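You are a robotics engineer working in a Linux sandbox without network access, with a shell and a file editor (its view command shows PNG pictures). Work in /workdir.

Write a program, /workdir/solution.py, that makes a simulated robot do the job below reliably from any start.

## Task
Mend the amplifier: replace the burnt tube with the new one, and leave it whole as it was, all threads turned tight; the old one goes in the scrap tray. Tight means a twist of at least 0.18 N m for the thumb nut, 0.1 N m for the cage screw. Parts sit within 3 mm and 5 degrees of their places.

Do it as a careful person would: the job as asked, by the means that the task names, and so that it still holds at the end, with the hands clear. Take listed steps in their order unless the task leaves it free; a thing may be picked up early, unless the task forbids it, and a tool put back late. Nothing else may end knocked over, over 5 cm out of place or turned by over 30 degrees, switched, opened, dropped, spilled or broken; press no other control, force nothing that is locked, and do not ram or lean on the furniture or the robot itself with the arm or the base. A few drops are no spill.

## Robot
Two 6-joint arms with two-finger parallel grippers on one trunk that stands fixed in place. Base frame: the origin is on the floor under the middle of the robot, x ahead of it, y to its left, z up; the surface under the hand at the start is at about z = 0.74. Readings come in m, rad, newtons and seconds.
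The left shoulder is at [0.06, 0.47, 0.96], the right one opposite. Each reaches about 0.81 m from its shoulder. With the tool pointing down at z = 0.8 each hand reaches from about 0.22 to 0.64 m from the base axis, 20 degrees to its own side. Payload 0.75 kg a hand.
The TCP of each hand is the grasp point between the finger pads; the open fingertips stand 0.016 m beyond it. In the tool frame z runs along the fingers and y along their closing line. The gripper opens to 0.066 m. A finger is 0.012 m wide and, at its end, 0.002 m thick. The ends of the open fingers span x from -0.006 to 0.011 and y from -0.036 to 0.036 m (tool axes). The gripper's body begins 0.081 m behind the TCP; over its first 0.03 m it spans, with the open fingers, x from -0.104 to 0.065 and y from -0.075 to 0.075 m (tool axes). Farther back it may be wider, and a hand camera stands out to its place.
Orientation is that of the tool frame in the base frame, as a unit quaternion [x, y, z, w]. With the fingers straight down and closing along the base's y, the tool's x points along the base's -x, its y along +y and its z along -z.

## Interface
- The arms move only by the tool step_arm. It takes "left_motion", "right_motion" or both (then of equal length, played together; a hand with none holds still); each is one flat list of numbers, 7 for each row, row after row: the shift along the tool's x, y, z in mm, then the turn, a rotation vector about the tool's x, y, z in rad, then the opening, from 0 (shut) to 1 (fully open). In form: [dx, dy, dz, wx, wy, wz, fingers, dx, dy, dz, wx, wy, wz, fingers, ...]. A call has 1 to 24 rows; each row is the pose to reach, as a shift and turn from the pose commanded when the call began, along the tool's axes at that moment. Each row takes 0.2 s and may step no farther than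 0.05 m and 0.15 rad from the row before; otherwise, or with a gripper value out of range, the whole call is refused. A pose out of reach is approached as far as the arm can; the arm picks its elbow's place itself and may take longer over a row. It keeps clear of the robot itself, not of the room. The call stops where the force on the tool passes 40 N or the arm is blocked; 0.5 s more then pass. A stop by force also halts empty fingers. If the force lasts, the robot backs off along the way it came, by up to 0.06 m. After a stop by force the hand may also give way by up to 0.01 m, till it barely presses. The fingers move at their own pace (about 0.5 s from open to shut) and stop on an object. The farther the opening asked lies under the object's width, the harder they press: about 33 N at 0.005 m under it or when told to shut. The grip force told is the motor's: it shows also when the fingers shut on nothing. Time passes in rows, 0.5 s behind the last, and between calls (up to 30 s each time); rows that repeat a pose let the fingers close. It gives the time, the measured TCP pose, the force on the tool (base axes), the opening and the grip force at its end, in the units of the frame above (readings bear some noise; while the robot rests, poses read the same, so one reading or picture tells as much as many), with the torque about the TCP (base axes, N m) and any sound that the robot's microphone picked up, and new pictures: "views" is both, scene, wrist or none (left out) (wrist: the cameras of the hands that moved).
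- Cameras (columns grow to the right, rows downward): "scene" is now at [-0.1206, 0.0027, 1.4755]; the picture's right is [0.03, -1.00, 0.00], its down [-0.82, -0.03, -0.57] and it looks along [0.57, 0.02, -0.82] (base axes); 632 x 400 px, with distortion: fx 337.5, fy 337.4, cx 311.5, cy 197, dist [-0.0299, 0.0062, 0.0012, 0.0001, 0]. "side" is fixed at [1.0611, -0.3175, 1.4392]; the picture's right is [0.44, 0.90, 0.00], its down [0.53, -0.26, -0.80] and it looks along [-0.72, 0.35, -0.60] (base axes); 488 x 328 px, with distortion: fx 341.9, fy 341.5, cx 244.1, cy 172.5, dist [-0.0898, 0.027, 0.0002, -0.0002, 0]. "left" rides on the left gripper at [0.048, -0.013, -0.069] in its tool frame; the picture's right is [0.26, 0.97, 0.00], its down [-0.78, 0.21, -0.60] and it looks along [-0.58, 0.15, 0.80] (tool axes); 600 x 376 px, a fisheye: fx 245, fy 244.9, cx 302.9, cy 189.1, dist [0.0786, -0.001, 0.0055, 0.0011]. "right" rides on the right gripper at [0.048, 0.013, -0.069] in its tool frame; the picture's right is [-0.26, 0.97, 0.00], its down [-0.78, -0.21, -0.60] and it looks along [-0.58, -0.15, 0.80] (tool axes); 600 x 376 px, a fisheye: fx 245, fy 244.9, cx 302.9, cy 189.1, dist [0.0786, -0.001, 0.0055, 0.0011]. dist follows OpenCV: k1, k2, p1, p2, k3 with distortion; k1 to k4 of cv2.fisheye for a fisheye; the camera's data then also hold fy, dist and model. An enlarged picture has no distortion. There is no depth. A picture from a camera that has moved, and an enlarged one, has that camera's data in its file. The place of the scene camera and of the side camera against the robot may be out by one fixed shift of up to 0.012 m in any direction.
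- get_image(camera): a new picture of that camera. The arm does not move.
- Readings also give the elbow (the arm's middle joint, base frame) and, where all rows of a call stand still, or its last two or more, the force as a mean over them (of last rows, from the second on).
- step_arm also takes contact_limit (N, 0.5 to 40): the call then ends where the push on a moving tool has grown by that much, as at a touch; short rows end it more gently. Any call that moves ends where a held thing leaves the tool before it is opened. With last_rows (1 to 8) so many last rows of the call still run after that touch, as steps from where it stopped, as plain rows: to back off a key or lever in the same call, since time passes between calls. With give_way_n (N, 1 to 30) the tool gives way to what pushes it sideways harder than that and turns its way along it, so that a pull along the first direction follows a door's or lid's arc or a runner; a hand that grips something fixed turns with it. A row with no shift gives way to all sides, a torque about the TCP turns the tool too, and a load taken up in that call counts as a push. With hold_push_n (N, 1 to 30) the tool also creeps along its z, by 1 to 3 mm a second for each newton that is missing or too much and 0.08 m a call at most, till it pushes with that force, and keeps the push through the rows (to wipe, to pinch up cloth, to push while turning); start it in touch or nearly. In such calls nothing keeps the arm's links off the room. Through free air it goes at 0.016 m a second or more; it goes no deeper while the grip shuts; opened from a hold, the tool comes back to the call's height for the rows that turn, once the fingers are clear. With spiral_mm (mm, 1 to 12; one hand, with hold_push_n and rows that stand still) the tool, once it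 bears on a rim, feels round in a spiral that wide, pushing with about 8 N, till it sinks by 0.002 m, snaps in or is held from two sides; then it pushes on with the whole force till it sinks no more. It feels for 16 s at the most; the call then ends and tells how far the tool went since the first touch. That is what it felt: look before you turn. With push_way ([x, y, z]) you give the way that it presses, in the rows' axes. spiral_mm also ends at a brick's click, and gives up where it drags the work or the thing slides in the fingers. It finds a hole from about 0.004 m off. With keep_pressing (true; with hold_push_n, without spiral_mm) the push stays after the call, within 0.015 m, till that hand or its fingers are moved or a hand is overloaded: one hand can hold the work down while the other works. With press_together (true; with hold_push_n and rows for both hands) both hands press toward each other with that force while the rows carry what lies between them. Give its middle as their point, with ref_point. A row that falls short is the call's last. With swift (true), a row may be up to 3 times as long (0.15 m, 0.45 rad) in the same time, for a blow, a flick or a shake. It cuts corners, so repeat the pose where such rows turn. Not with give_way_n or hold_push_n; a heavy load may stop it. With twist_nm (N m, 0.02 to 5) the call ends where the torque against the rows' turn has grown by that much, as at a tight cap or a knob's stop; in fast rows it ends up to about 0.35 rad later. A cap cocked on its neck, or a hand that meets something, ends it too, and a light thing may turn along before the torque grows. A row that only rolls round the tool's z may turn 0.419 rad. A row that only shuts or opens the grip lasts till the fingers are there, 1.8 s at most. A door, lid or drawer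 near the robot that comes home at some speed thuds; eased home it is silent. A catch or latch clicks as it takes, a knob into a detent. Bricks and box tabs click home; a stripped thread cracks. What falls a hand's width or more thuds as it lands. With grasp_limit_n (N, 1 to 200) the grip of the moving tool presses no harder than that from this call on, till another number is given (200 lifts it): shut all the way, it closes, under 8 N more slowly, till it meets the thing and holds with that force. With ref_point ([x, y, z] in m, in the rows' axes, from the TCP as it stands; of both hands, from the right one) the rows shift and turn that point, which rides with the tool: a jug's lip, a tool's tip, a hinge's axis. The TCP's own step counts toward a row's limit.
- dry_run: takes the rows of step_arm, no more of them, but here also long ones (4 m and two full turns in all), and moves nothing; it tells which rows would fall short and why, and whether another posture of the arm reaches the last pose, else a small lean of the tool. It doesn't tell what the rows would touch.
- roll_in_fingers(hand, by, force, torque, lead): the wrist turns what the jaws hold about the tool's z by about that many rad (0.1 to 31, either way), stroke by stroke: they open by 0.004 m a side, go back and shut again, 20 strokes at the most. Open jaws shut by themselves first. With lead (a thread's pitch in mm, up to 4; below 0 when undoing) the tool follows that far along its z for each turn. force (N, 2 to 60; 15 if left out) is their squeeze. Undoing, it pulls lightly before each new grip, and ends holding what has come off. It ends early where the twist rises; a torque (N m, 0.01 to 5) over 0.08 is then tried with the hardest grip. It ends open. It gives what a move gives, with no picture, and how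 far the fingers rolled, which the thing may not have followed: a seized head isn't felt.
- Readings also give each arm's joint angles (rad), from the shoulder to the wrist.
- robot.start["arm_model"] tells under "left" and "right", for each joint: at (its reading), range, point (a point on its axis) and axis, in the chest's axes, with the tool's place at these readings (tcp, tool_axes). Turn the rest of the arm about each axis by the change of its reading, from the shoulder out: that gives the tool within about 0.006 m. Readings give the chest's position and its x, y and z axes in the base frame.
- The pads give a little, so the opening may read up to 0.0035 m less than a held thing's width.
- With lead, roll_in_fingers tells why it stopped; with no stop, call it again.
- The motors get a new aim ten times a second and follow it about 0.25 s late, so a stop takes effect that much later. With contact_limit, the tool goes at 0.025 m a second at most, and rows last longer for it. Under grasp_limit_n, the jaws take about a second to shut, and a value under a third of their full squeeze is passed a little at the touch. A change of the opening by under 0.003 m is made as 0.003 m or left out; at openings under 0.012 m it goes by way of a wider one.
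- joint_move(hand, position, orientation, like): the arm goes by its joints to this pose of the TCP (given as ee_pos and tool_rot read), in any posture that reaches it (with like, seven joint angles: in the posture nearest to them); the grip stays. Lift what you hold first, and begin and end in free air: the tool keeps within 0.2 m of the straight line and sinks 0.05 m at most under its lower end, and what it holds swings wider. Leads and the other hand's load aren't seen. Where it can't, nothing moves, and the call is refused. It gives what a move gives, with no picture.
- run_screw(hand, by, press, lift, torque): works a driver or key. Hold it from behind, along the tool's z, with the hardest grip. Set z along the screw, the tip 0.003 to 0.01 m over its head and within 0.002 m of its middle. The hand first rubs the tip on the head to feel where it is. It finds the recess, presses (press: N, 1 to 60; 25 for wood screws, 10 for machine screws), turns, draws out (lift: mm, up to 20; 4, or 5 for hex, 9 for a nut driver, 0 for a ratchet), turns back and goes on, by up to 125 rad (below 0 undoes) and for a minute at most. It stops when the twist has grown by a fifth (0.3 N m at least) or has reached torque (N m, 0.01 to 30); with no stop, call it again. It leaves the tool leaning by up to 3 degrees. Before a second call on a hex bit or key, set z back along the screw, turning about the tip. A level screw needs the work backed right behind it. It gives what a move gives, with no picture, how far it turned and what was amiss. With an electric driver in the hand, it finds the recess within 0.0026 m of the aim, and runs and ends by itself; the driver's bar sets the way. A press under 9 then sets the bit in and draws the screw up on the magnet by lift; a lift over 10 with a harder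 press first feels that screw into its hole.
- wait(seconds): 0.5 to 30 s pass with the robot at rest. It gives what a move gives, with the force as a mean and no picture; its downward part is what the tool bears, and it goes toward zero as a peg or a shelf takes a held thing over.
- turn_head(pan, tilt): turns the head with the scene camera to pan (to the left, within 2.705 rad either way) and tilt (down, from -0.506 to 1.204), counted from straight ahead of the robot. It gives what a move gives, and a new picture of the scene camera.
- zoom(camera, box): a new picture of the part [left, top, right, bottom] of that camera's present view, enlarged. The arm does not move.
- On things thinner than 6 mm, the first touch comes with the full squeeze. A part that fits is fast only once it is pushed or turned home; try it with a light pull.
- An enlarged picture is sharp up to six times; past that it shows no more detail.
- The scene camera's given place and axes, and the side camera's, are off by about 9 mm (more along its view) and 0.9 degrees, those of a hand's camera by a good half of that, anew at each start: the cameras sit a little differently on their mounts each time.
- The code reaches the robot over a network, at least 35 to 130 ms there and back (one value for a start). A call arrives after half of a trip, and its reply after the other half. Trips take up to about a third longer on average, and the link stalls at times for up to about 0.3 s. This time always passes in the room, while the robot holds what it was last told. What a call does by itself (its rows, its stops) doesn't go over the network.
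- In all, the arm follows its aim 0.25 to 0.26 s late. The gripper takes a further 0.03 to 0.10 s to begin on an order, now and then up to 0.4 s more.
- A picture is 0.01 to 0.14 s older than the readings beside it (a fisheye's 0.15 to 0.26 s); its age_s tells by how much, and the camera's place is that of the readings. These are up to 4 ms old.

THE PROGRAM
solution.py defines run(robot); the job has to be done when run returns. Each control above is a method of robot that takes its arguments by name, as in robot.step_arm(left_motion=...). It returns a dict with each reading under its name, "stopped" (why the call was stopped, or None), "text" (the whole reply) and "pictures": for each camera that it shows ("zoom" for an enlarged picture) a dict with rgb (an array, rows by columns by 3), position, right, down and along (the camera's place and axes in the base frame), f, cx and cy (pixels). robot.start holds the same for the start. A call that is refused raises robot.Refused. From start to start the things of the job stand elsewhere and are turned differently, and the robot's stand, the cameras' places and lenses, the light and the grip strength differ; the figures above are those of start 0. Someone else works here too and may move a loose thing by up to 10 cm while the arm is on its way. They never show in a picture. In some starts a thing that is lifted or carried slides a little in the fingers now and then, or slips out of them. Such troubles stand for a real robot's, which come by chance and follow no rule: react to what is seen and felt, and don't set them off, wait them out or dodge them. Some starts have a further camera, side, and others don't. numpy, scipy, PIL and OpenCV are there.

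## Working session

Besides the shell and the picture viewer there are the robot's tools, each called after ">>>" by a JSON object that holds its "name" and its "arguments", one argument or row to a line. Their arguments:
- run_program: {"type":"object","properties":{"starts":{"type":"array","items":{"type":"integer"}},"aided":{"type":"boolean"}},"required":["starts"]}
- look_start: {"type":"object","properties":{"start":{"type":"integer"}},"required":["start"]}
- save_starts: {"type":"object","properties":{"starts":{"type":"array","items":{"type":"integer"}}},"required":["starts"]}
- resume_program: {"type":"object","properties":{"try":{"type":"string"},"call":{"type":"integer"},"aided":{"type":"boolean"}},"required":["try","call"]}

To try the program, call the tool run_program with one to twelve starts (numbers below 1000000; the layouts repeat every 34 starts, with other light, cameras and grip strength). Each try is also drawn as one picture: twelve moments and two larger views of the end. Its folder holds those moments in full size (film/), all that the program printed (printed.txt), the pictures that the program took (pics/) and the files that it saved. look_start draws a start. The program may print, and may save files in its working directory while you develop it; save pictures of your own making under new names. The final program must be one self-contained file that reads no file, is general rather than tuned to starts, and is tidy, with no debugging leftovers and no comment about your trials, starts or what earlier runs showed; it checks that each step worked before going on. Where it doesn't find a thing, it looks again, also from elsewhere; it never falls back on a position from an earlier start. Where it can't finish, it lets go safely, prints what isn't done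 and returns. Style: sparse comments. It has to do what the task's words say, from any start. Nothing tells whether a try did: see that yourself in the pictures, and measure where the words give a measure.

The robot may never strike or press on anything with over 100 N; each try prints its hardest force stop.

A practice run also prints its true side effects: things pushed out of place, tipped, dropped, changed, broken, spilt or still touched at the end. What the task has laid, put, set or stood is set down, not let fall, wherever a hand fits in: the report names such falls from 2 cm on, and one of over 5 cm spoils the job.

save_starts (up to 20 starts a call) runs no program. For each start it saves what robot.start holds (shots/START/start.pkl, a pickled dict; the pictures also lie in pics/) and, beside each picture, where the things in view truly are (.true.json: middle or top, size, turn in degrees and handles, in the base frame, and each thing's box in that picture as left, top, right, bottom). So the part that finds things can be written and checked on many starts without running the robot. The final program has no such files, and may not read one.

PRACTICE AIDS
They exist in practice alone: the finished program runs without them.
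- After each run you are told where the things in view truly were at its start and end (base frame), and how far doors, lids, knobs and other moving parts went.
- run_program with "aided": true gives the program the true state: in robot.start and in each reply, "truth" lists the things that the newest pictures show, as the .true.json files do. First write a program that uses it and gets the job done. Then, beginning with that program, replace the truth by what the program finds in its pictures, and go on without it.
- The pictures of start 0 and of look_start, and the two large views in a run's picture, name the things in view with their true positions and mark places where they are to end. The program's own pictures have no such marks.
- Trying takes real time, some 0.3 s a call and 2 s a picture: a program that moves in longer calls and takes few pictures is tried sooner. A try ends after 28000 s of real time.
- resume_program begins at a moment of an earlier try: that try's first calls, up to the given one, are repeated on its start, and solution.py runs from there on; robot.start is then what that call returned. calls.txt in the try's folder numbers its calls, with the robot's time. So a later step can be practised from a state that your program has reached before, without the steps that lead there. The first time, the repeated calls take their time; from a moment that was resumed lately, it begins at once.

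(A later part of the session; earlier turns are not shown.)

View /workdir/runs/090_start589/film.png

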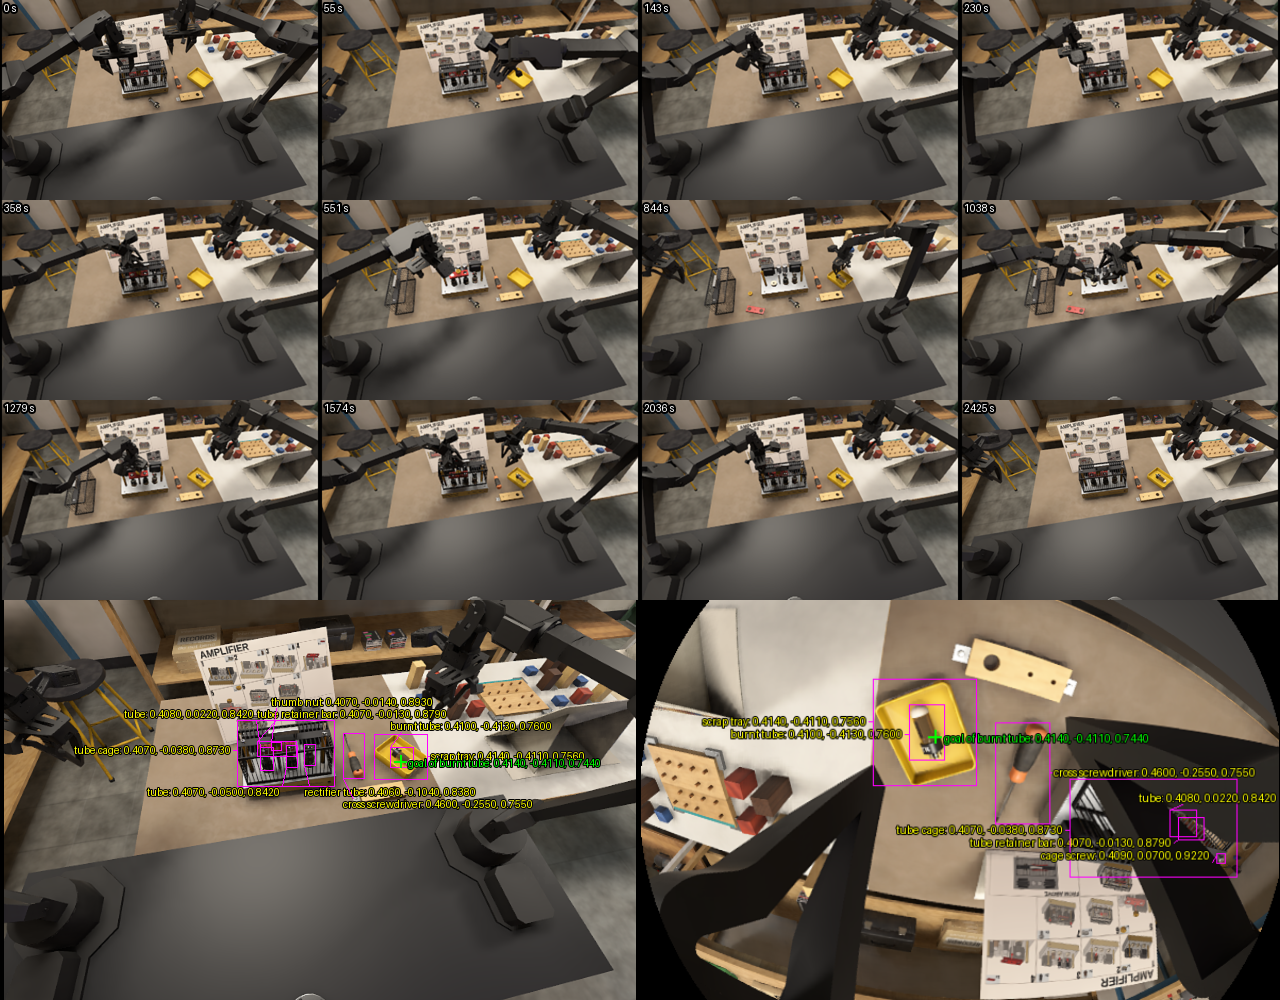

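```bash
cd /workdir; L=runs/090_start589/log.txt; sed -n 1388,1397p $L | cut -c1-200; echo ...; sed -n 1398,1566p $L | grep -v "^# fit.*nut_shape v=[3-6]\|get_image\|survey\|#   miss" | cut -c1-175 | awk '!/roll<turn|set_grip<turn/ || NR%1==0' | head -90
```

```text
261 515.6 dry_run allowed<suits<<genexpr> left hand would fall short: row 11 (row 11: the arm would meet the robot's body; short by 0.012 m and 0.0 rad; no clear posture reaches the last pose from her
262 515.6 dry_run allowed<suits<<genexpr> left hand would fall short: row 11 (row 11: the arm would meet the robot's body; short by 0.011 m and 0.0 rad; no clear posture reaches the last pose from her
263 515.6 dry_run allowed<suits<<genexpr> left hand would fall short: row 11 (row 11: the arm would meet the robot's body; short by 0.012 m and 0.0 rad; no clear posture reaches the last pose from her
264 515.6 dry_run allowed<suits<<genexpr> every row is in reach
265 515.6 dry_run allowed<suits<<genexpr> every row is in reach
266 515.6 dry_run allowed<suits<<genexpr> every row is in reach
267 520.4 l go<travel<park n=20 tip=[409.3 -14.7 947.1] tilt=[ 5.5 -7.9] q6=-0.004 bend=0.36 w=0.0 sq=24 F=[-16.6  23.3  -8.4] stopped in row 1 (left hand): the held thing left the tool; the commanded
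# TROUBLE something has slipped out of the left hand Lost ['take_off:241', 'park:211', 'travel:303', 'go:292', 'drive:281', 'play:366']
268 521.4 l set_grip<back_off<attempt n=1 tip=[409.3 -14.7 947.3] tilt=[ 5.5 -7.9] q6=-0.004 bend=0.36 w=30.0 sq=0 F=[-8.6 14.  -4.6] 
269 522.8 l go<back_off<attempt n=4 tip=[405.   -8.8 996.3] tilt=[ 6.6 -9.5] q6=-0.003 bend=0.27 w=30.0 sq=0 F=[-14.6  20.   -9.7] 
...
270 523.8 l set_grip<look_about<find_part n=1 tip=[ 405.    -8.7 1001.6] tilt=[ 6.9 -9.7] q6=-0.003 bend=0.25 w=66.0 sq=0 F=[-17.9  23.1 -10.3] 
271 524.6 joint_move anchor<travel<look_about 
272 529.6 l go<travel<look_about n=22 tip=[410.1 -14.2 941.3] tilt=[ 7.3 -9.8] q6=-2.095 bend=0.54 w=66.0 sq=0 F=[ 21.  -28.8   6.3] 
274 531.6 l roll<look_about<find_part n=7 tip=[408.7 -13.3 941.7] tilt=[ 7.3 -9.9] q6=-0.004 bend=0.56 w=66.0 sq=0 F=[  8.8 -12.9   0. ] 
276 533.7 l roll<look_about<find_part n=7 tip=[408.8 -13.7 941.8] tilt=[  7.3 -10.1] q6=2.096 bend=0.56 w=66.0 sq=0 F=[ 11.1 -16.5   1.2] 
278 535.3 r go<travel<rest n=1 tip=[ 300.5 -380.3 1041. ] tilt=[-0.6 -0.3] q6=-0.079 bend=1.72 w=30.4 sq=0 F=[-9.8 -5.4 -7.2] 
293 561.3 l set_grip<look_about<find_part n=1 tip=[ 265.2  415.8 1034.5] tilt=[-15.  -8.] q6=0.626 bend=1.77 w=66.0 sq=0 F=[10.6 -1.7  3.5] 
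294 566.1 l go<travel<look_about n=21 tip=[408.3 -14.3 954.5] tilt=[  7.8 -10.9] q6=2.101 bend=0.55 w=66.0 sq=0 F=[ 12.2 -14.3   7.1] 
296 568.1 l roll<look_about<find_part n=7 tip=[408.1 -13.6 949.7] tilt=[  7.8 -10.7] q6=0.000 bend=0.57 w=66.0 sq=0 F=[-4.6  5.3 -4.8] 
298 570.2 l roll<look_about<find_part n=7 tip=[408.1 -13.5 949.8] tilt=[  7.7 -10.6] q6=-2.098 bend=0.57 w=66.0 sq=0 F=[-5.7  8.1 -5.7] 
300 571.6 r go<travel<rest n=1 tip=[ 300.3 -380.5 1045.4] tilt=[0.2 0.1] q6=-0.082 bend=1.71 w=30.4 sq=0 F=[11.3  5.7  5.9] 
314 593.2 l set_grip<look_about<find_part n=1 tip=[ 266.   416.8 1031.6] tilt=[-15.1  -8.2] q6=0.618 bend=1.77 w=66.0 sq=0 F=[10.8 -2.2  2.8] 
315 598.0 l go<travel<look_about n=21 tip=[407.9 -12.2 943.7] tilt=[  7.6 -10.2] q6=2.104 bend=0.58 w=66.0 sq=0 F=[ 17.9 -23.2   6.2] 
317 600.1 l roll<look_about<find_part n=7 tip=[407.9 -13.7 952.2] tilt=[  7.8 -10.7] q6=0.005 bend=0.56 w=66.0 sq=0 F=[-6.   8.3 -4.7] 
319 602.1 l roll<look_about<find_part n=7 tip=[408.2 -13.6 948.5] tilt=[  7.7 -10.6] q6=-2.096 bend=0.57 w=66.0 sq=0 F=[ 14.2 -20.1   6.5] 
321 603.6 r go<travel<rest n=1 tip=[ 301.  -380.7 1042.6] tilt=[-0.4 -0.2] q6=-0.082 bend=1.71 w=30.4 sq=0 F=[-10.5  -2.9  -7.7] 
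335 625.5 l set_grip<lift_nut<lift n=1 tip=[ 264.6  419.2 1036.9] tilt=[-14.8  -8. ] q6=0.618 bend=1.76 w=45.0 sq=0 F=[11.  -1.   5.3] 
336 630.5 l go<travel<look_round n=22 tip=[409.9 -13.5 926. ] tilt=[ 6.4 -9. ] q6=2.096 bend=0.55 w=45.0 sq=0 F=[ 19.4 -27.1   4.5] 
337 630.5 zoom zoom<look_round<lift_nut 
338 632.6 l roll<look_round<lift_nut n=7 tip=[408.8 -13.6 924.6] tilt=[ 6.5 -8.9] q6=0.005 bend=0.56 w=45.0 sq=0 F=[ 6.2 -8.5 -3.8] 
339 632.6 zoom zoom<look_round<lift_nut 
340 634.7 l roll<look_round<lift_nut n=7 tip=[408.5 -14.5 928.3] tilt=[ 6.5 -9.2] q6=-2.099 bend=0.56 w=45.0 sq=0 F=[ 13.1 -18.4   3.5] 
341 634.7 zoom zoom<look_round<lift_nut 
# fit1085 nut_shape v=1 at [408.8 -13.4 890.7] moved [-0.3  1.   0. ] [0. 0. 0.] merit 0.57
# fit1086 nut_shape v=1 at [410.8 -14.9 890.7] moved [ 1.7 -0.5  0. ] [0. 0. 0.] merit 0.61
# fit1087 nut_shape v=1 at [408.  -15.5 890.7] moved [-1.1 -1.1  0. ] [0. 0. 0.] merit 0.47
# fit1088 nut_shape v=1 at [408.4 -14.  893.5] moved [-0.6  0.1  0. ] [0. 0. 0.] merit 0.76
# fit1089 nut_shape v=1 at [409.5 -13.6 893.5] moved [0.6 0.6 0. ] [0. 0. 0.] merit 0.83
# fit1090 nut_shape v=1 at [408.9 -14.7 893.5] moved [-0.1 -0.6  0. ] [0. 0. 0.] merit 0.75
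342 635.9 l set_grip<lift_nut<lift n=1 tip=[408.7 -14.8 928.5] tilt=[ 6.6 -9.3] q6=-2.099 bend=0.56 w=34.9 sq=0 F=[ 15.5 -20.9   4.3] 
343 637.7 l place<hover<lift_nut n=6 tip=[405.3 -12.6 914.5] tilt=[ 5.7 -7.9] q6=-2.097 bend=0.57 w=34.9 sq=0 F=[ 2.8 -6.2  6.2] 
344 639.7 l place<hover<lift_nut n=7 tip=[409.  -13.7 909.6] tilt=[ 5.6 -7.9] q6=-2.098 bend=0.55 w=34.9 sq=0 F=[ 1.9 -4.8  6.3] 
345 641.6 l place<hover<lift_nut n=7 tip=[406.2 -13.2 910.2] tilt=[ 5.5 -7.7] q6=-2.098 bend=0.57 w=34.9 sq=0 F=[ 1.6 -2.3  6.3] 
346 643.7 l place<take<turn n=7 tip=[407.6 -13.8 891.8] tilt=[ 5.7 -8.1] q6=-2.899 bend=0.62 w=34.9 sq=0 F=[ 3.3 -5.1  6.1] 
347 644.7 l set_grip<take<turn n=1 tip=[407.3 -14.  890.9] tilt=[ 5.5 -8.1] q6=-2.902 bend=0.62 w=26.0 sq=32 F=[-14.1  17.6   0.2] 
348 647.0 l roll<turn<undo n=5 tip=[390.  -33.4 894. ] tilt=[  4.7 -10.1] q6=-1.038 bend=0.60 w=0.0 sq=26 F=[-13.   20.6  -5.4] stopped in row 5 (left hand): the held thing le
349 648.1 l set_grip<take<turn n=1 tip=[390.5 -34.6 892.2] tilt=[  4.9 -10.4] q6=-1.037 bend=0.60 w=34.9 sq=0 F=[ 10.4 -15.6   4.4] 
350 649.0 l go<place<take n=2 tip=[392.  -36.8 916.2] tilt=[  5.7 -11.9] q6=-1.038 bend=0.58 w=34.9 sq=0 F=[-2.1  2.3 -7.6] 
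351 649.8 joint_move anchor<place<take 
352 652.4 l place<take<turn n=10 tip=[409.1 -14.1 894.1] tilt=[ 5.7 -7.6] q6=-2.900 bend=0.59 w=34.9 sq=0 F=[ 1.5 -2.3  6. ] 
353 653.4 l set_grip<take<turn n=1 tip=[408.9 -14.5 893.9] tilt=[ 5.7 -7.7] q6=-2.900 bend=0.59 w=25.3 sq=33 F=[ 1.2 -2.3  5.8] 
354 654.4 l roll<turn<undo n=2 tip=[409.  -13.9 892.9] tilt=[ 5.6 -7.7] q6=-2.296 bend=0.60 w=25.6 sq=33 F=[ 11.7 -18.1  12.6] 
355 655.4 l set_grip<take<lift_nut n=1 tip=[408.1 -13.7 889.6] tilt=[ 5.4 -7.7] q6=-2.276 bend=0.61 w=34.7 sq=0 F=[ 6.2 -9.5  4.9] 
356 658.4 l place<take<lift_nut n=12 tip=[407.9 -14.6 893.8] tilt=[ 5.6 -7.8] q6=-0.001 bend=0.59 w=34.7 sq=0 F=[ 4.5 -6.8  5.5] 
357 660.4 l place<take<lift_nut n=7 tip=[409.9 -15.5 898.8] tilt=[ 5.7 -7.9] q6=0.001 bend=0.56 w=34.7 sq=0 F=[ 3.2 -6.4  6.3] 
358 661.4 l set_grip<take<lift_nut n=1 tip=[409.5 -15.8 898.6] tilt=[ 5.6 -8. ] q6=0.001 bend=0.56 w=25.8 sq=33 F=[ 0.  -1.8  6.3] 
359 663.2 l go<pull_off_stud<lift_nut n=6 tip=[408.6 -15.1 899.3] tilt=[ 5.1 -7.3] q6=0.000 bend=0.54 w=25.6 sq=33 F=[-17.9  21.5 -19.9] 
360 664.2 l set_grip<take<turn n=1 tip=[408.5 -14.5 905.1] tilt=[ 5.  -7.2] q6=0.000 bend=0.52 w=34.7 sq=0 F=[-10.3  13.2  -7.3] 
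361 667.4 l place<take<turn n=13 tip=[408.9 -14.3 895. ] tilt=[ 5.6 -8. ] q6=-2.902 bend=0.59 w=34.7 sq=0 F=[ 4.3 -5.5  6.5] 
362 668.4 l set_grip<take<turn n=1 tip=[408.7 -14.4 894.9] tilt=[ 5.5 -8. ] q6=-2.902 bend=0.59 w=25.8 sq=33 F=[ 0.6 -2.4  6.8] 
363 672.0 l roll<turn<undo n=15 tip=[408.1 -13.5 893.3] tilt=[ 5.2 -7.7] q6=2.887 bend=0.59 w=25.2 sq=33 F=[ 2.1 -4.4 10.4] 
364 673.0 l set_grip<take<turn n=1 tip=[409.8 -13.7 893. ] tilt=[ 5.6 -7.7] q6=2.897 bend=0.59 w=35.2 sq=0 F=[ 0.3 -1.8  5.2] 
365 677.8 l place<take<turn n=21 tip=[409.4 -15.1 893.8] tilt=[ 5.8 -7.9] q6=-2.900 bend=0.59 w=35.2 sq=0 F=[ 3.6 -5.7  7. ] 
366 678.8 l set_grip<take<turn n=1 tip=[409.3 -14.9 892.5] tilt=[ 5.6 -7.9] q6=-2.902 bend=0.59 w=25.3 sq=32 F=[-16.8  20.5  -0.4] 
367 679.8 l roll<turn<undo n=2 tip=[410.3 -14.4 893. ] tilt=[ 5.7 -8. ] q6=-2.422 bend=0.59 w=25.3 sq=33 F=[ 11.5 -16.1  14.7] 
368 680.9 l set_grip<take<lift_nut n=1 tip=[409.4 -13.4 888.9] tilt=[ 5.4 -7.7] q6=-2.408 bend=0.60 w=35.2 sq=0 F=[0.2 0.3 2.8] 
369 683.9 l place<take<lift_nut n=12 tip=[411.1 -15.6 896.1] tilt=[ 5.8 -7.9] q6=-0.001 bend=0.57 w=35.2 sq=0 F=[ 2.4 -4.   6.2] 
370 685.9 l place<take<lift_nut n=7 tip=[408.7 -15.2 889.6] tilt=[ 5.5 -7.6] q6=-0.001 bend=0.59 w=35.2 sq=0 F=[ 4.  -6.8  3.7] 
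371 687.9 l place<take<lift_nut n=7 tip=[410.4 -14.4 902.8] tilt=[ 5.7 -8. ] q6=-0.002 bend=0.56 w=35.2 sq=0 F=[ 2.5 -5.9  6.7] 
372 689.9 l place<take<lift_nut n=7 tip=[408.9 -15.3 896.7] tilt=[ 5.4 -7.6] q6=-0.001 bend=0.56 w=35.2 sq=0 F=[-7.5 10.7 -0.9] 
373 690.9 l set_grip<take<lift_nut n=1 tip=[409.  -15.5 896.6] tilt=[ 5.3 -7.8] q6=-0.003 bend=0.56 w=25.6 sq=33 F=[ 10.  -14.   11.2] 
374 692.7 l go<pull_off_stud<lift_nut n=6 tip=[408.8 -14.9 908. ] tilt=[ 5.2 -7.6] q6=0.001 bend=0.52 w=25.6 sq=33 F=[-5.8  6.2 -3.3] 
375 694.2 l go<pull_off_stud<lift_nut n=5 tip=[409.3 -15.1 942.7] tilt=[ 5.3 -7.8] q6=-0.000 bend=0.37 w=25.6 sq=33 F=[-14.8  19.9  -5.9] 
376 694.2 dry_run allowed<suits<<genexpr> left hand would fall short: row 11 (row 11: the arm would meet the robot's body; short by 0.017 m and 0.0 rad; no clear posture reach
377 694.2 dry_run allowed<suits<<genexpr> left hand would fall short: row 11 (row 11: the arm would meet the robot's body; short by 0.017 m and 0.0 rad; no clear posture reach
378 694.2 dry_run allowed<suits<<genexpr> left hand would fall short: row 11 (row 11: the arm would meet the robot's body; short by 0.017 m and 0.0 rad; no clear posture reach
379 694.2 dry_run allowed<suits<<genexpr> left hand would fall short: row 11 (row 11: the arm would meet the robot's body; short by 0.017 m and 0.0 rad; no clear posture reach
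380 694.2 dry_run allowed<suits<<genexpr> left hand would fall short: row 11 (row 11: the arm would meet the robot's body; short by 0.017 m and 0.0 rad; no clear posture reach
381 694.2 dry_run allowed<suits<<genexpr> left hand would fall short: row 11 (row 11: the arm would meet the robot's body; short by 0.011 m and 0.0 rad; no clear posture reach
382 694.2 dry_run allowed<suits<<genexpr> left hand would fall short: row 11 (row 11: the arm would meet the robot's body; short by 0.011 m and 0.0 rad; no clear posture reach
383 694.2 dry_run allowed<suits<<genexpr> left hand would fall short: row 11 (row 11: the arm would meet the robot's body; short by 0.011 m and 0.0 rad; no clear posture reach
384 694.2 dry_run allowed<suits<<genexpr> left hand would fall short: row 11 (row 11: the arm would meet the robot's body; short by 0.011 m and 0.0 rad; no clear posture reach
385 694.2 dry_run allowed<suits<<genexpr> every row is in reach
386 694.2 dry_run allowed<suits<<genexpr> every row is in reach
387 694.2 dry_run allowed<suits<<genexpr> every row is in reach
388 702.8 l go<travel<park n=20 tip=[399.7 180.8 782. ] tilt=[9.3 0.3] q6=0.912 bend=1.60 w=25.6 sq=32 F=[ 2.9 -3.8  5.1] 
389 704.6 l place<hover<park n=6 tip=[400.5 179.  763.6] tilt=[9.4 0. ] q6=0.923 bend=1.60 w=25.6 sq=33 F=[ 2.9 -3.7  4.9] 
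390 707.0 l lower<park<take_off n=9 tip=[402.2 179.1 745.3] tilt=[ 9.9 -0.2] q6=0.948 bend=1.61 w=25.6 sq=33 F=[ 3.2 -3.5 11.1] 
391 707.9 l push<park<take_off n=2 tip=[402.4 178.7 745.5] tilt=[ 9.9 -0.3] q6=0.949 bend=1.61 w=25.6 sq=34 F=[ 6.1 -4.7 -1.4] 
392 708.9 l set_grip<let_go<park n=1 tip=[401.9 179.3 745.5] tilt=[ 9.8 -0.1] q6=0.949 bend=1.61 w=42.8 sq=0 F=[ 2.1 -1.7 -0.1] 
393 710.4 l go<let_go<park n=4 tip=[400.  180.5 784.2] tilt=[7.5 1.8] q6=0.897 bend=1.56 w=42.8 sq=0 F=[-3.4  1.1 -8.8] 
394 711.4 wait  
```

```bash
cd /workdir; sed -n '/def look_round/,/def obstacles/p' src/g_job.py; sed -n '/def front_view/,/def lift_nut/p' src/g_job.py; cat src/f_thread.py
```

```text
    def look_round(self, arm, shape, guess, top, radius):
        """Find a round part from above, from sides that cancel the camera's own error."""
        point, views = apply(guess, Z * top * MM), []
        for roll in arm.three_rolls():
            hover = arm.over(point + Z * 0.022, roll)
            if views:
                arm.roll(roll, hold=1)
            elif norm((hover - arm.pose)[:2, 3]) < 0.02:
                arm.go(arm.rolled(hover, arm.q[5]))
                arm.roll(roll, hold=1)
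            else:
                arm.travel(hover, HIGH, hold=2)
            views.append(self.cell.zoom(arm, point, radius + 6 * MM))
        pose, merit = sight(shape, guess, views, 6, top)
        return pose if merit > (0.36 if shape is screw_shape else 0.2) else None

    # ------------------------------------------------------------ screws

    def thread_of(self, post):
        """Bring the better placed hand over a screw."""
        rise = self.threads[post].rise if post in self.threads else 0.0
        lean = lambda arm: norm(arm.leaned(frame(DOWN, (self.amp[arm] @ POSTS[post])[:3, 3] + TIPS))[:2, 2]) + 1e-3 * (arm.sign > 0) * (2 * post - 1)
        arm = min(self.cell.arms, key=lean)
        self.rest(self.right if arm is self.left else self.left)
        for attempt in range(5):
            arm.set_grip(0.04)
            head = self.look_round(arm, screw_shape, self.amp[arm] @ POSTS[post] @ shift(0, 0, rise), 4, 0.008)
            note('head', None if head is None else (head - self.tight.get(post, head))[:3, 3] * 1000)
            if head is not None and norm((head - self.tight.setdefault(post, head))[:2, 3]) < 1.6 * MM:
                break
            if rise < 0.005 or attempt == 4:
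                raise Trouble('a cage screw does not stand in its hole')
            for roll in (-0.8, 0.8):
                self.threads[post].stand_up(roll + 0.6 * attempt - 0.9)
        thread = self.threads[post] = Thread(arm, head[:3, 3] - Z * rise, SCREW, 0.004, rise)
        thread.feel_seat()
        return thread

    def undo_screw(self, post, spare=0.4):
        thread = self.thread_of(post)
        thread.undo(TURNS + spare - thread.rise / PITCH)
        self.check_rise(thread, screw_shape, self.tight[post], TURNS * PITCH)

    def do_screw(self, post):
        thread = self.thread_of(post)
        thread.do_up(0.1)
        self.check_rise(thread, screw_shape, self.tight[post], 0.0)

    def check_rise(self, thread, shape, tight, rise):
        """Let go of a threaded part and see that it stands so much higher than it did at first."""
        thread.arm.let_go(thread.width + 0.02, 0.03)
        now = self.look_round(thread.arm, shape, moved(tight, Z * rise), thread.height / MM, thread.width / 2 + 0.0025)
        note('rise', None if now is None else (now - tight)[:3, 3] * 1000)
        if now is None or abs((now - tight)[2, 3] - rise) > 0.003:
            thread.rise = TURNS * PITCH if now is None else float(np.clip((now - tight)[2, 3], 0, TURNS * PITCH))
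            raise Trouble('a thread has not gone all the way')

    # ------------------------------------------------------------ carrying and parking

    def obstacles(self, arm, but=None):
    def front_view(self, cage):
        corners = apply(self.head_error @ cage, [(x, y, z) for x in (-0.126, 0.126) for y, z in ((-0.051, -0.124), (-0.051, 0), (0.03, 0))])
        return self.cell.zoom(None, corners, 0.04 if self.holes is None else 0.025).without(self.head_error)

    def end_view(self, cage):
        arm = self.right
        pose = arm.leaned(self.amp[arm] @ END_VIEW, 0.5)
        if norm((pose - arm.pose)[:3, 3]) > 0.04:
            arm.set_grip(OPEN)
            arm.travel(pose, HIGH + 0.03, hold=2)
        corners = apply(cage, [(x, y, z) for y in (-0.051, 0.051) for x, z in ((0.126, -0.124), (0.126, 0), (-0.126, 0))])
        return self.cell.zoom(arm, corners, 0.02).without(self.end_error)

    def note_seat(self):
        """Learn where the head's and the right hand's camera see the seated cage and its screws."""
        amp = self.amp[self.left]
        self.rest(self.left)
        view = self.end_view(amp)
        cage = fit(cage_frame_shape, self.amp[self.right], [view], (7, 7, 7), (2, 1, 2), 0.6)[0]
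        self.end_error = fit(cage_face_shape, cage, [view], (2, 2, 2), (1, 1, 1), 0.3)[0] @ inv(amp)
        self.rest(self.right)
        for _ in range(2):
            view = self.front_view(amp)
            cage = seated_cage(amp, view)
            if cage is None:
                self.cell.turn_head(0.05, -0.04)
                raise Trouble('the head camera does not make out the cage')
            note('seat', screw_heads(cage, view)[1], gap(amp, cage) * 1000)
            self.head_error, self.holes = self.head_error @ cage @ inv(amp), apply(amp @ inv(cage), screw_heads(cage, view)[0])

    def see_cage(self, closely=True):
        """Correct the held cage's place in the fingers from its front and, for depth, from its end."""
        arm = self.left
        cage = arm.pose @ arm.held
        views = ([self.end_view(cage)] if closely else []) + [self.front_view(cage)]
        cage, merit = held_cage(cage, views[-1])
        if closely:
            cage = fit(cage_frame_shape, cage, views, (2, 7, 7), (2.5, 1, 1.5), 0.6)[0]
            cage = fit(cage_face_shape, cage, views, (2, 2, 2), (1, 1, 1), 0.3)[0]
        if merit > 0.95:
            arm.held = inv(arm.pose) @ cage
        self.front, self.heads = views[-1], screw_heads(arm.pose @ arm.held, views[-1])[0]
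        note('heads', round(merit, 2), ((self.heads - self.holes) @ self.amp[arm][:3, :3] * 1000).round(1).tolist(), np.degrees(gap(cage, self.amp[arm])[3:]).round(1))
        return arm.pose @ arm.held

    def lift_cage(self):
        arm, amp = self.left, self.amp[self.left]
        self.rest(self.right)
        grips = [shift(0, 0, 0.022) @ frame(rot(-Y * lean) @ DOWN) for lean in np.arange(0, 0.85, 0.02)]
        self.grips[CAGE] = next((g for g in grips if arm.bend(moved(amp @ g, Z * 0.145)) > 0.75), grips[-1])
        self.grasp(arm, amp @ self.grips[CAGE], amp, CAGE.grip, 0.026, 0.024, 2 * MM)
        seated, arm.load = arm.pose, Z * 3.0
        arm.go(moved(seated, Z * 0.018), step=0.004, hold=1)
        rises = apply(self.see_cage(False), [post[:3, 3] for post in POSTS])[:, 2] - amp[2, 3]
        note('rises', rises * 1000)
        if rises.min() < 0.009:
            arm.go(seated, step=0.004)
            arm.let_go(CAGE.grip + 0.02)
            for post in np.flatnonzero(rises < 0.009):
                self.undo_screw(post, 1.0)
            raise Trouble('the cage was held down')
        arm.go(*[moved(seated, Z * up - 0.004 * amp[:3, 1]) for up in (0.04, 0.145)], step=0.012)

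    def screws_enter(self, goal):
        """Lower the cage till its screws' tips are in the posts; if one misses and tips over, lift it off again."""
        arm, hanging = self.left, [(self.front, head) for head in self.heads]
        for up in (0.009, 0.0075, 0.006, 0.0045, 0.002):
            arm.lower(moved(goal, Z * up), point=arm.held[:3, 3])
            self.see_cage()
            note('tipped', [tipped(before, (self.front, head)) for before, head in zip(hanging, self.heads)])
            if any(tipped(before, (self.front, head)) for before, head in zip(hanging, self.heads)):
                break
            if (self.heads - self.holes)[:, 2].max() < 0.0075:
                return True
        arm.go(moved(arm.pose, Z * 0.012), step=0.004)
        self.see_cage()
        # A screw that has caught in its thread holds the cage down.
        return (self.heads - self.holes)[:, 2].min() < 0.008

    def line_up_cage(self):
        """Lower the cage in steps till its screws have entered their posts; tells the hand's pose at the seat."""
        arm, amp = self.left, self.amp[self.left]
        self.see_cage()
        goal = amp @ inv(arm.held)
        for attempt in range(12):
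            arm.hover(moved(goal, Z * 0.022), point=arm.held[:3, 3], within=1.0 * MM, upright=0.25)
            for up, within in ((0.017, 2.0), (0.0125, 1.0)):
                arm.lower(moved(goal, Z * up), point=arm.held[:3, 3])
                tilt = gap(self.see_cage(), amp)[3:5]
                off = self.holes - self.heads
                if off[:, 2].max() > -0.0065:
                    return goal
                if max(norm(off[:, :2]).max(), 0.11 * norm(tilt)) > (within + 0.1 * attempt) * MM:
                    yaw = (off[1] - off[0]) @ amp[:3, 1] / (2 * SCREW_SPAN)
                    goal = nudged(goal @ arm.held, 0.7 * np.r_[off.mean(0) + Z * up, tilt, yaw]) @ inv(arm.held)
                    break
            else:
                if self.screws_enter(goal):
                    break
        return goal

    def cage_on(self):
        arm, amp = self.left, self.amp[self.left]
        self.rest(self.right)
        self.obtain(CAGE)
        over = lambda up: amp @ shift(0, -0.0045, up) @ inv(arm.held)
        arm.load, (top, *across) = Z * 3.0, self.cage_way(over(0))
        arm.go(top, step=0.02)
        arm.go(*across, over(0.145), step=0.02, hold=2)
        self.see_cage(False)
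        arm.bias = np.zeros(3)
        arm.go(over(0.145), over(0.035), step=0.012, hold=2)
        goal = self.line_up_cage()
        for attempt in range(6):
            if attempt % 3 == 2:
                arm.feel_in()
            else:
                arm.lower(goal, 0.004, arm.held[:3, 3])
            if (self.see_cage() - amp)[2, 3] < 0.003:
                arm.let_go(CAGE.grip + 0.02)
                return self.rest(self.right)
            if attempt % 3 != 1:
                arm.go(amp @ shift(0, 0, 0.008) @ inv(arm.held), step=0.003, hold=1)
                goal = amp @ inv(arm.held)
        raise Trouble('the cage does not go down on its pins')

    # ------------------------------------------------------------ the nut and the bar

    def lift_nut(self):


# ---------------------------------------------------------------- threads

TURNS = 6
PITCH = 1 * MM
STROKE = 2.9


class Thread:
    """A screw or nut that one hand turns with its fingers; the seat is the middle of its underside when tight."""

    def __init__(self, arm, seat, width, height, rise=0.0):
        self.arm, self.seat, self.width, self.height, self.rise = arm, seat.copy(), width, height, rise
        self.opening = width + 0.008
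        # A tall part bears more lean, which keeps the arm away from full stretch.
        self.upright = arm.leaned(frame(DOWN, seat + Z * 0.004 + TIPS), 0.28 + 20 * height)[:3, :3]
        self.slope = norm(self.upright[:2, 2])
        # The fingers keep off what lies under a tall part, lest they drag it round.
        self.free = max(0, height - 4 * MM) * (0.2 + 0.8 * self.slope)

    def pose(self, roll, tips):
        """The hand about the part, with its fingertips at a height over the seat."""
        pivot = min(self.rise + self.height / 2, tips + 8 * MM)
        axis = frame(self.upright, self.seat + Z * pivot) @ shift(0, 0, pivot - tips - TIP)
        return self.arm.rolled(axis, roll) @ shift(-0.8 * MM, 0, 0)

    def lowest(self, pose):
        corners = [(x, s * (self.opening / 2 + 0.002), TIP) for x in finger_section(TIP, 0)[:2] for s in (1, -1)]
        return apply(pose, corners)[:, 2].min()

    def level_roll(self, wanted):
        """A roll near the wanted one; a leaning hand grips with both fingers at one height."""
        if self.slope < 0.06:
            return wanted
        rolls = np.arange(-STROKE, STROKE + 0.05, 0.1)
        return min(rolls, key=lambda r: abs(self.pose(r, 0)[2, 1]) + 0.03 * abs(r - wanted))

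    def feel_seat(self):
        arm, pose = self.arm, self.pose(self.level_roll(self.arm.q[5]), 0)
        arm.set_grip(self.opening)
        arm.hover(pose, 8 * MM + self.rise)
        if arm.lower(pose, 7 * MM) < -4.5 * MM:
            raise Trouble('nothing is under the fingers')
        self.seat[2] = self.lowest(arm.pose)

    def stand_up(self, roll):
        """Close the fingers bit by bit round a screw that leans in its hole, which tips it in."""
        arm = self.arm
        pose = self.pose(roll, 0.0025 + 0.015 * abs(self.pose(roll, 0)[2, 1])) @ shift(-1.5 * MM, 0, 0)
        arm.set_grip(0.036)
        arm.hover(pose, 0.012, within=1.5 * MM)
        arm.lower(pose)
        for width in np.linspace(0.028, self.width + 0.002, 5):
            arm.set_grip(width)
        arm.let_go(0.036, 0.016)

    def take(self, roll, clear=0.0):
        """Let go, turn the open hand to a roll and grip again, so far clear of the seat."""
        arm, roll, clear = self.arm, self.level_roll(roll), clear + self.free
        spare = 0.3 * (self.rise + self.height - self.free - 4 * MM)
        low = max(clear + 0.3 * MM + spare, self.slope * (0.003 + spare))
        for attempt in range(16):
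            if arm.grip == 0:
                arm.set_grip(self.opening)
            miss = arm.place(self.pose(roll, low))
            slack = attempt * 0.06 * MM
            if clear and self.lowest(arm.pose) - self.seat[2] < 0.2 * MM and miss[2] > 0.5 * MM:
                arm.bias[2] += 0.4 * MM
            if norm(miss[:2]) < 1.3 * MM + slack and -0.8 * MM - spare - slack < miss[2] < (0.6 * MM + spare + slack if clear else 1):
                arm.set_grip(0)
                if arm.holds(self.width):
                    return
        raise Trouble('the fingers do not get hold of a threaded part')

    def turn(self, way, most=2 * STROKE, **options):
        """One stroke, tightening if way is 1; tells the turns made."""
        arm, spin = self.arm, way * self.arm.chain.spin
        self.take(-spin * STROKE, PITCH * (way > 0))
        begin = arm.q[5]
        # A leaning grip wobbles, and the head creeps out of the fingers the farther it is turned.
        room = self.rise - PITCH * (way > 0) + self.height - self.free - 1.2 * MM - self.slope * (self.width + MM)
        angle = np.clip(room / (0.22 * self.width * self.slope + 1e-9), 1.3, min(STROKE - spin * begin, most))
        arm.roll(begin + spin * angle, **options)
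        turns = max(0, abs(arm.q[5] - begin) - (0 if arm.holds(self.width) else 0.6)) / (2 * np.pi)
        self.rise = float(np.clip(self.rise - way * turns * PITCH, 0, TURNS * PITCH))
        return turns

    def undo(self, turns):
        for _ in range(30):
            turns -= self.turn(-1, 2 * np.pi * turns)
            if turns < 0.05:
                return
        raise Trouble('a thread does not come undone')

    def twist(self, angle, step, **options):
        """A short tightening turn with the deepest grip; tells whether it was stopped."""
        arm, spin = self.arm, self.arm.chain.spin
        self.take(float(np.clip(arm.q[5], -1.2, 1.2)))
        arm.roll(arm.aim[5] + spin * angle, step, **options)
        return 'torque' in arm.cell.cut

    def do_up(self, torque):
        """Turn the part down till it resists with a torque, then as tight as the fingers can."""
        turns, stops = 0.0, 0
        # The wrist's torque cannot be told in a far leaning hand, so there the turns are counted.
        while self.slope < 0.12 or turns < TURNS + 2:
            if turns > 2.5 * TURNS:
                raise Trouble('a thread does not come tight')
            turns += max(0.1, self.turn(1, twist_nm=0.085))
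            if self.arm.cell.cut and self.rise < 1.5 * MM:
                self.rise, stops = 0.0, stops + 1
                self.twist(1.0, 0.2)
                if self.twist(0.6, 0.08, twist_nm=torque) or stops > 5:
                    break
        for _ in range(3):
            self.twist(0.7, 0.2)
```

```bash
cd /workdir; L=runs/090_start589/log.txt; grep -n "# misses" $L | cut -c1-330; sed -n '1888,1917p;2024,2060p' $L | grep -v "^# fit.*tube_foot\|get_image\|#   miss" | cut -c1-260
```

```text
1886:# misses [[-3.8, 12.5, 0.9], [-1.9, -2.7, 1.7], [-0.2, -12.6, 1.4], [-0.1, -28.7, 0.9], [-3.3, -18.3, 3.2], [-4.7, 11.4, 2.1]] [ 2.4208 -0.0722 -2.3223] [-0.9536 -0.6823 -0.3613] 84 [0.1809 0.4342 0.5443 0.5991 0.6792 0.749 ]
2014:# misses [[-2.4, 7.6, -0.6], [-0.7, 2.2, -0.5], [0.6, -10.8, -0.7], [0.9, -35.0, -0.8], [-1.4, -21.7, -2.4], [-2.6, 4.0, -0.4]] [-1.7762 -0.6226 -0.9343] [ 0.5385  1.0614 -0.5053] 274 [0.0316 0.076  0.0788 0.0297 0.0209 0.0542 0.0725 0.0402 0.0562 0.1017 0.1255 0.0835 0.0593 0.1103 0.1325 0.093  0.0609 0.0785 0.5435 0.682  
523 922.5 r go<travel<rest n=12 tip=[ 301.4 -382.8 1045.9] tilt=[0.2 0. ] q6=-0.096 bend=1.71 w=65.5 sq=0 F=[-2.5  0.4 -8.2] 
524 928.0 l go<travel<plug_tube n=24 tip=[351.   30.1 997.4] tilt=[ -4.  -22.3] q6=0.108 bend=1.04 w=24.4 sq=33 F=[-12.8  16.4  -1. ] 
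525 933.2 l go<travel<plug_tube n=23 tip=[409.4  25.  905.7] tilt=[ 1.  -0.7] q6=2.416 bend=0.54 w=24.4 sq=34 F=[ 5.2 -4.7  5.1] 
526 935.0 l place<hover<insert n=6 tip=[407.3  23.7 872.5] tilt=[ 1. -1.] q6=2.421 bend=0.65 w=24.4 sq=33 F=[-8.8  9.8  1.6] 
527 937.0 l place<hover<insert n=7 tip=[409.2  24.2 878.3] tilt=[ 1. -1.] q6=2.417 bend=0.62 w=24.4 sq=33 F=[ 3.  -4.6  4.7] 
528 938.9 l place<hover<insert n=7 tip=[410.   25.4 875.2] tilt=[ 1.1 -1. ] q6=2.416 bend=0.64 w=24.4 sq=33 F=[ 4.5 -7.1  6.2] 
529 940.9 l place<hover<insert n=7 tip=[409.7  25.2 877. ] tilt=[ 1.2 -1. ] q6=2.416 bend=0.64 w=24.4 sq=33 F=[ 3.2 -4.9  5.4] 
530 942.9 l place<hover<insert n=7 tip=[408.2  23.2 874.4] tilt=[ 1.  -0.9] q6=2.418 bend=0.63 w=24.4 sq=33 F=[ 1.7 -3.2  5.2] 
531 945.0 l place<hover<insert n=7 tip=[408.   25.9 876.3] tilt=[ 0.9 -0.9] q6=2.418 bend=0.64 w=24.4 sq=33 F=[ 1.7 -1.6  5.3] 
532 947.0 l place<hover<insert n=7 tip=[411.   26.4 874.5] tilt=[ 1.1 -1. ] q6=2.416 bend=0.64 w=24.4 sq=34 F=[ 4.5 -5.9  6.9] 
533 949.0 l lower<insert<plug_tube n=7 tip=[412.   24.3 871.4] tilt=[ 1.8 -2. ] q6=2.416 bend=0.67 w=24.4 sq=33 F=[ 11.5 -14.5  19.8] 
534 960.9 l feel_in<insert<plug_tube n=2 tip=[405.4  24.5 857.8] tilt=[ 1.8 -1.4] q6=2.431 bend=0.72 w=24.4 sq=33 F=[-8.3 11.6  0.4] the left tool went since the first touch: [-0.0065, -0.0001, -0.0138] | stopped in row 2 (left hand): it sank and bears again, 
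535 962.7 l go<plug_tube<fit_new n=6 tip=[409.7  23.6 910.9] tilt=[ 1.6 -1.5] q6=2.416 bend=0.55 w=24.4 sq=33 F=[-12.8  16.4  -1.7] 
536 963.5 r go<travel<rest n=1 tip=[ 302.7 -382.2 1043.2] tilt=[-0.3 -0.4] q6=-0.088 bend=1.71 w=65.5 sq=0 F=[ 0.9 -0.1  6.3] 
537 965.0 l go<travel<plug_tube n=4 tip=[409.7  23.6 993.2] tilt=[ 3.5 -4. ] q6=2.417 bend=0.26 w=24.4 sq=33 F=[-17.7  22.1  -4. ] 
538 965.8 joint_move anchor<travel<plug_tube 
539 967.3 l go<travel<plug_tube n=5 tip=[408.5  24.5 904.6] tilt=[ 0.8 -0.9] q6=2.416 bend=0.54 w=24.4 sq=33 F=[ 4.6 -8.2  5.2] 
540 969.1 l place<hover<insert n=6 tip=[409.2  24.4 876.8] tilt=[ 1.1 -0.9] q6=2.415 bend=0.63 w=24.4 sq=33 F=[ 2.8 -5.5  5.6] 
541 971.1 l lower<insert<plug_tube n=7 tip=[410.7  21.8 870.5] tilt=[ 1.9 -2.1] q6=2.416 bend=0.67 w=24.3 sq=33 F=[ 10.8 -14.8  19.2] 
542 978.8 l feel_in<insert<plug_tube n=2 tip=[408.8  26.4 856.9] tilt=[ 0.9 -1.6] q6=2.414 bend=0.70 w=24.4 sq=33 F=[-12.   13.1   0. ] the left tool went since the first touch: [-0.0017, 0.0043, -0.0133] | stopped in row 2 (left hand): it sank and bears again
543 980.8 l go<plug_tube<fit_new n=7 tip=[410.   23.6 906.4] tilt=[ 1.2 -1.2] q6=2.419 bend=0.54 w=24.4 sq=33 F=[-8.1 11.1 -1.5] 
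# TROUBLE the new tube does not go into its socket the right way Trouble ['fit_new:932']
593 1062.8 l place<hover<insert n=7 tip=[407.1  22.3 878.3] tilt=[ 1.  -0.2] q6=2.255 bend=0.59 w=24.3 sq=33 F=[ 1.3 -1.5  3.7] 
594 1064.9 l place<hover<insert n=7 tip=[407.7  21.8 877.2] tilt=[ 1.  -0.5] q6=2.260 bend=0.60 w=24.3 sq=33 F=[ 1.5 -1.7  4.5] 
595 1066.9 l place<hover<insert n=7 tip=[408.2  21.2 876.4] tilt=[ 0.8 -0.3] q6=2.257 bend=0.58 w=24.3 sq=33 F=[-14.1  15.4   0.2] 
596 1068.9 l place<hover<insert n=7 tip=[409.4  24.6 875.9] tilt=[ 0.8 -0.3] q6=2.255 bend=0.60 w=24.3 sq=34 F=[ 15.  -19.8  10.4] 
597 1070.7 l lower<insert<plug_tube n=6 tip=[411.4  21.8 875.9] tilt=[ 1.3 -1. ] q6=2.255 bend=0.60 w=24.3 sq=33 F=[ 4.1 -8.4 15.2] 
598 1076.5 l feel_in<insert<plug_tube n=2 tip=[407.7  24.1 861.8] tilt=[ 1.7 -1.5] q6=2.255 bend=0.70 w=24.4 sq=33 F=[-12.1  15.9  -0.2] the left tool went since the first touch: [-0.0037, 0.0024, -0.0142] | heard: snap | stopped in row 2 (left hand): it sank 
599 1077.7 l push<plug_tube<fit_new n=3 tip=[407.7  24.  861.9] tilt=[ 1.6 -1.5] q6=2.253 bend=0.70 w=24.4 sq=34 F=[-14.9  19.8 -11. ] 
600 1078.7 l set_grip<let_go<plug_tube n=1 tip=[407.6  23.5 862.7] tilt=[ 1.5 -1.7] q6=2.253 bend=0.69 w=38.4 sq=0 F=[ 4.9 -7.  -4.3] 
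601 1080.3 l go<let_go<plug_tube n=5 tip=[408.6  22.6 933.5] tilt=[ 3.4 -4.1] q6=2.253 bend=0.60 w=38.4 sq=0 F=[-2.1  1.9 -8.2] 
602 1080.3 zoom zoom<key_turn<fit_new 
# fit1299 tube_key_shape v=1 at [410.2  35.  826.6] moved [1.2 1.7 0. ] [-0.   0.  -3.1] merit 0.77
# key -3.136691835719382 0.7748976851266528
603 1081.2 l set_grip<grasp<pull_tube n=1 tip=[408.6  22.7 934.8] tilt=[ 3.5 -4.1] q6=2.253 bend=0.60 w=38.4 sq=0 F=[-0.4  1.9 -8.3] 
604 1082.2 l go<travel<grasp n=2 tip=[408.9  22.3 996.4] tilt=[ 4.6 -5.6] q6=2.254 bend=0.37 w=38.4 sq=0 F=[-17.5  23.1  -9.9] 
605 1083.0 joint_move anchor<travel<grasp 
606 1084.8 l go<travel<grasp n=6 tip=[410.8  24.4 904.2] tilt=[ 0.8 -1.1] q6=2.505 bend=0.54 w=38.4 sq=0 F=[  7.9 -10.3   5. ] 
607 1086.6 l place<hover<grasp n=6 tip=[410.6  25.3 896.4] tilt=[ 0.6 -0.6] q6=2.505 bend=0.55 w=38.4 sq=0 F=[ 0.  -0.2  4.9] 
608 1088.6 l place<hover<grasp n=7 tip=[407.7  23.8 893.2] tilt=[ 0.8 -0.7] q6=2.507 bend=0.57 w=38.4 sq=0 F=[-0.4 -0.6  4.8] 
609 1090.7 l place<hover<grasp n=7 tip=[408.4  24.  889.2] tilt=[ 0.7 -0.8] q6=2.511 bend=0.58 w=38.4 sq=0 F=[-8.4 10.7 -0.5] 
610 1092.7 l place<hover<grasp n=7 tip=[410.   25.9 892.8] tilt=[ 0.5 -0.8] q6=2.505 bend=0.57 w=38.4 sq=0 F=[-3.4  2.5  1.8] 
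611 1094.7 l place<hover<grasp n=7 tip=[410.2  26.1 896.1] tilt=[ 0.7 -0.7] q6=2.505 bend=0.56 w=38.4 sq=0 F=[ 3.5 -5.7  5.4] 
612 1096.6 l place<hover<grasp n=7 tip=[408.7  24.9 890.9] tilt=[ 0.7 -0.8] q6=2.506 bend=0.58 w=38.4 sq=0 F=[ 3.4 -5.4  6.2] 
613 1098.6 l lower<grasp<pull_tube n=7 tip=[408.9  24.7 858.2] tilt=[ 0.3 -0.4] q6=2.506 bend=0.64 w=38.4 sq=0 F=[ 4.2 -5.7  5.7] 
614 1099.6 l set_grip<grasp<pull_tube n=1 tip=[407.7  24.8 856.9] tilt=[ 0.  -0.4] q6=2.505 bend=0.64 w=24.4 sq=33 F=[-11.7  12.9   2. ] 
615 1102.2 l push<pull_tube<fit_new n=8 tip=[407.6  24.7 856.9] tilt=[ 0.  -0.4] q6=2.506 bend=0.64 w=24.4 sq=34 F=[-11.5  14.9  -3.7] stops so far: 1, the hardest at 40 N | stopped in row 8 (left hand): the force on the tool passed its limit at 40 N (the read
616 1103.8 l push<pull_tube<fit_new n=10 tip=[407.8  24.  864.7] tilt=[ 0.7 -1.3] q6=2.506 bend=0.66 w=24.4 sq=32 F=[-12.   13.9  -0.5] heard: pop | stops so far: 2, the hardest at 40 N | stopped in row 6 (left hand): the force on the tool passed its limit at 
```

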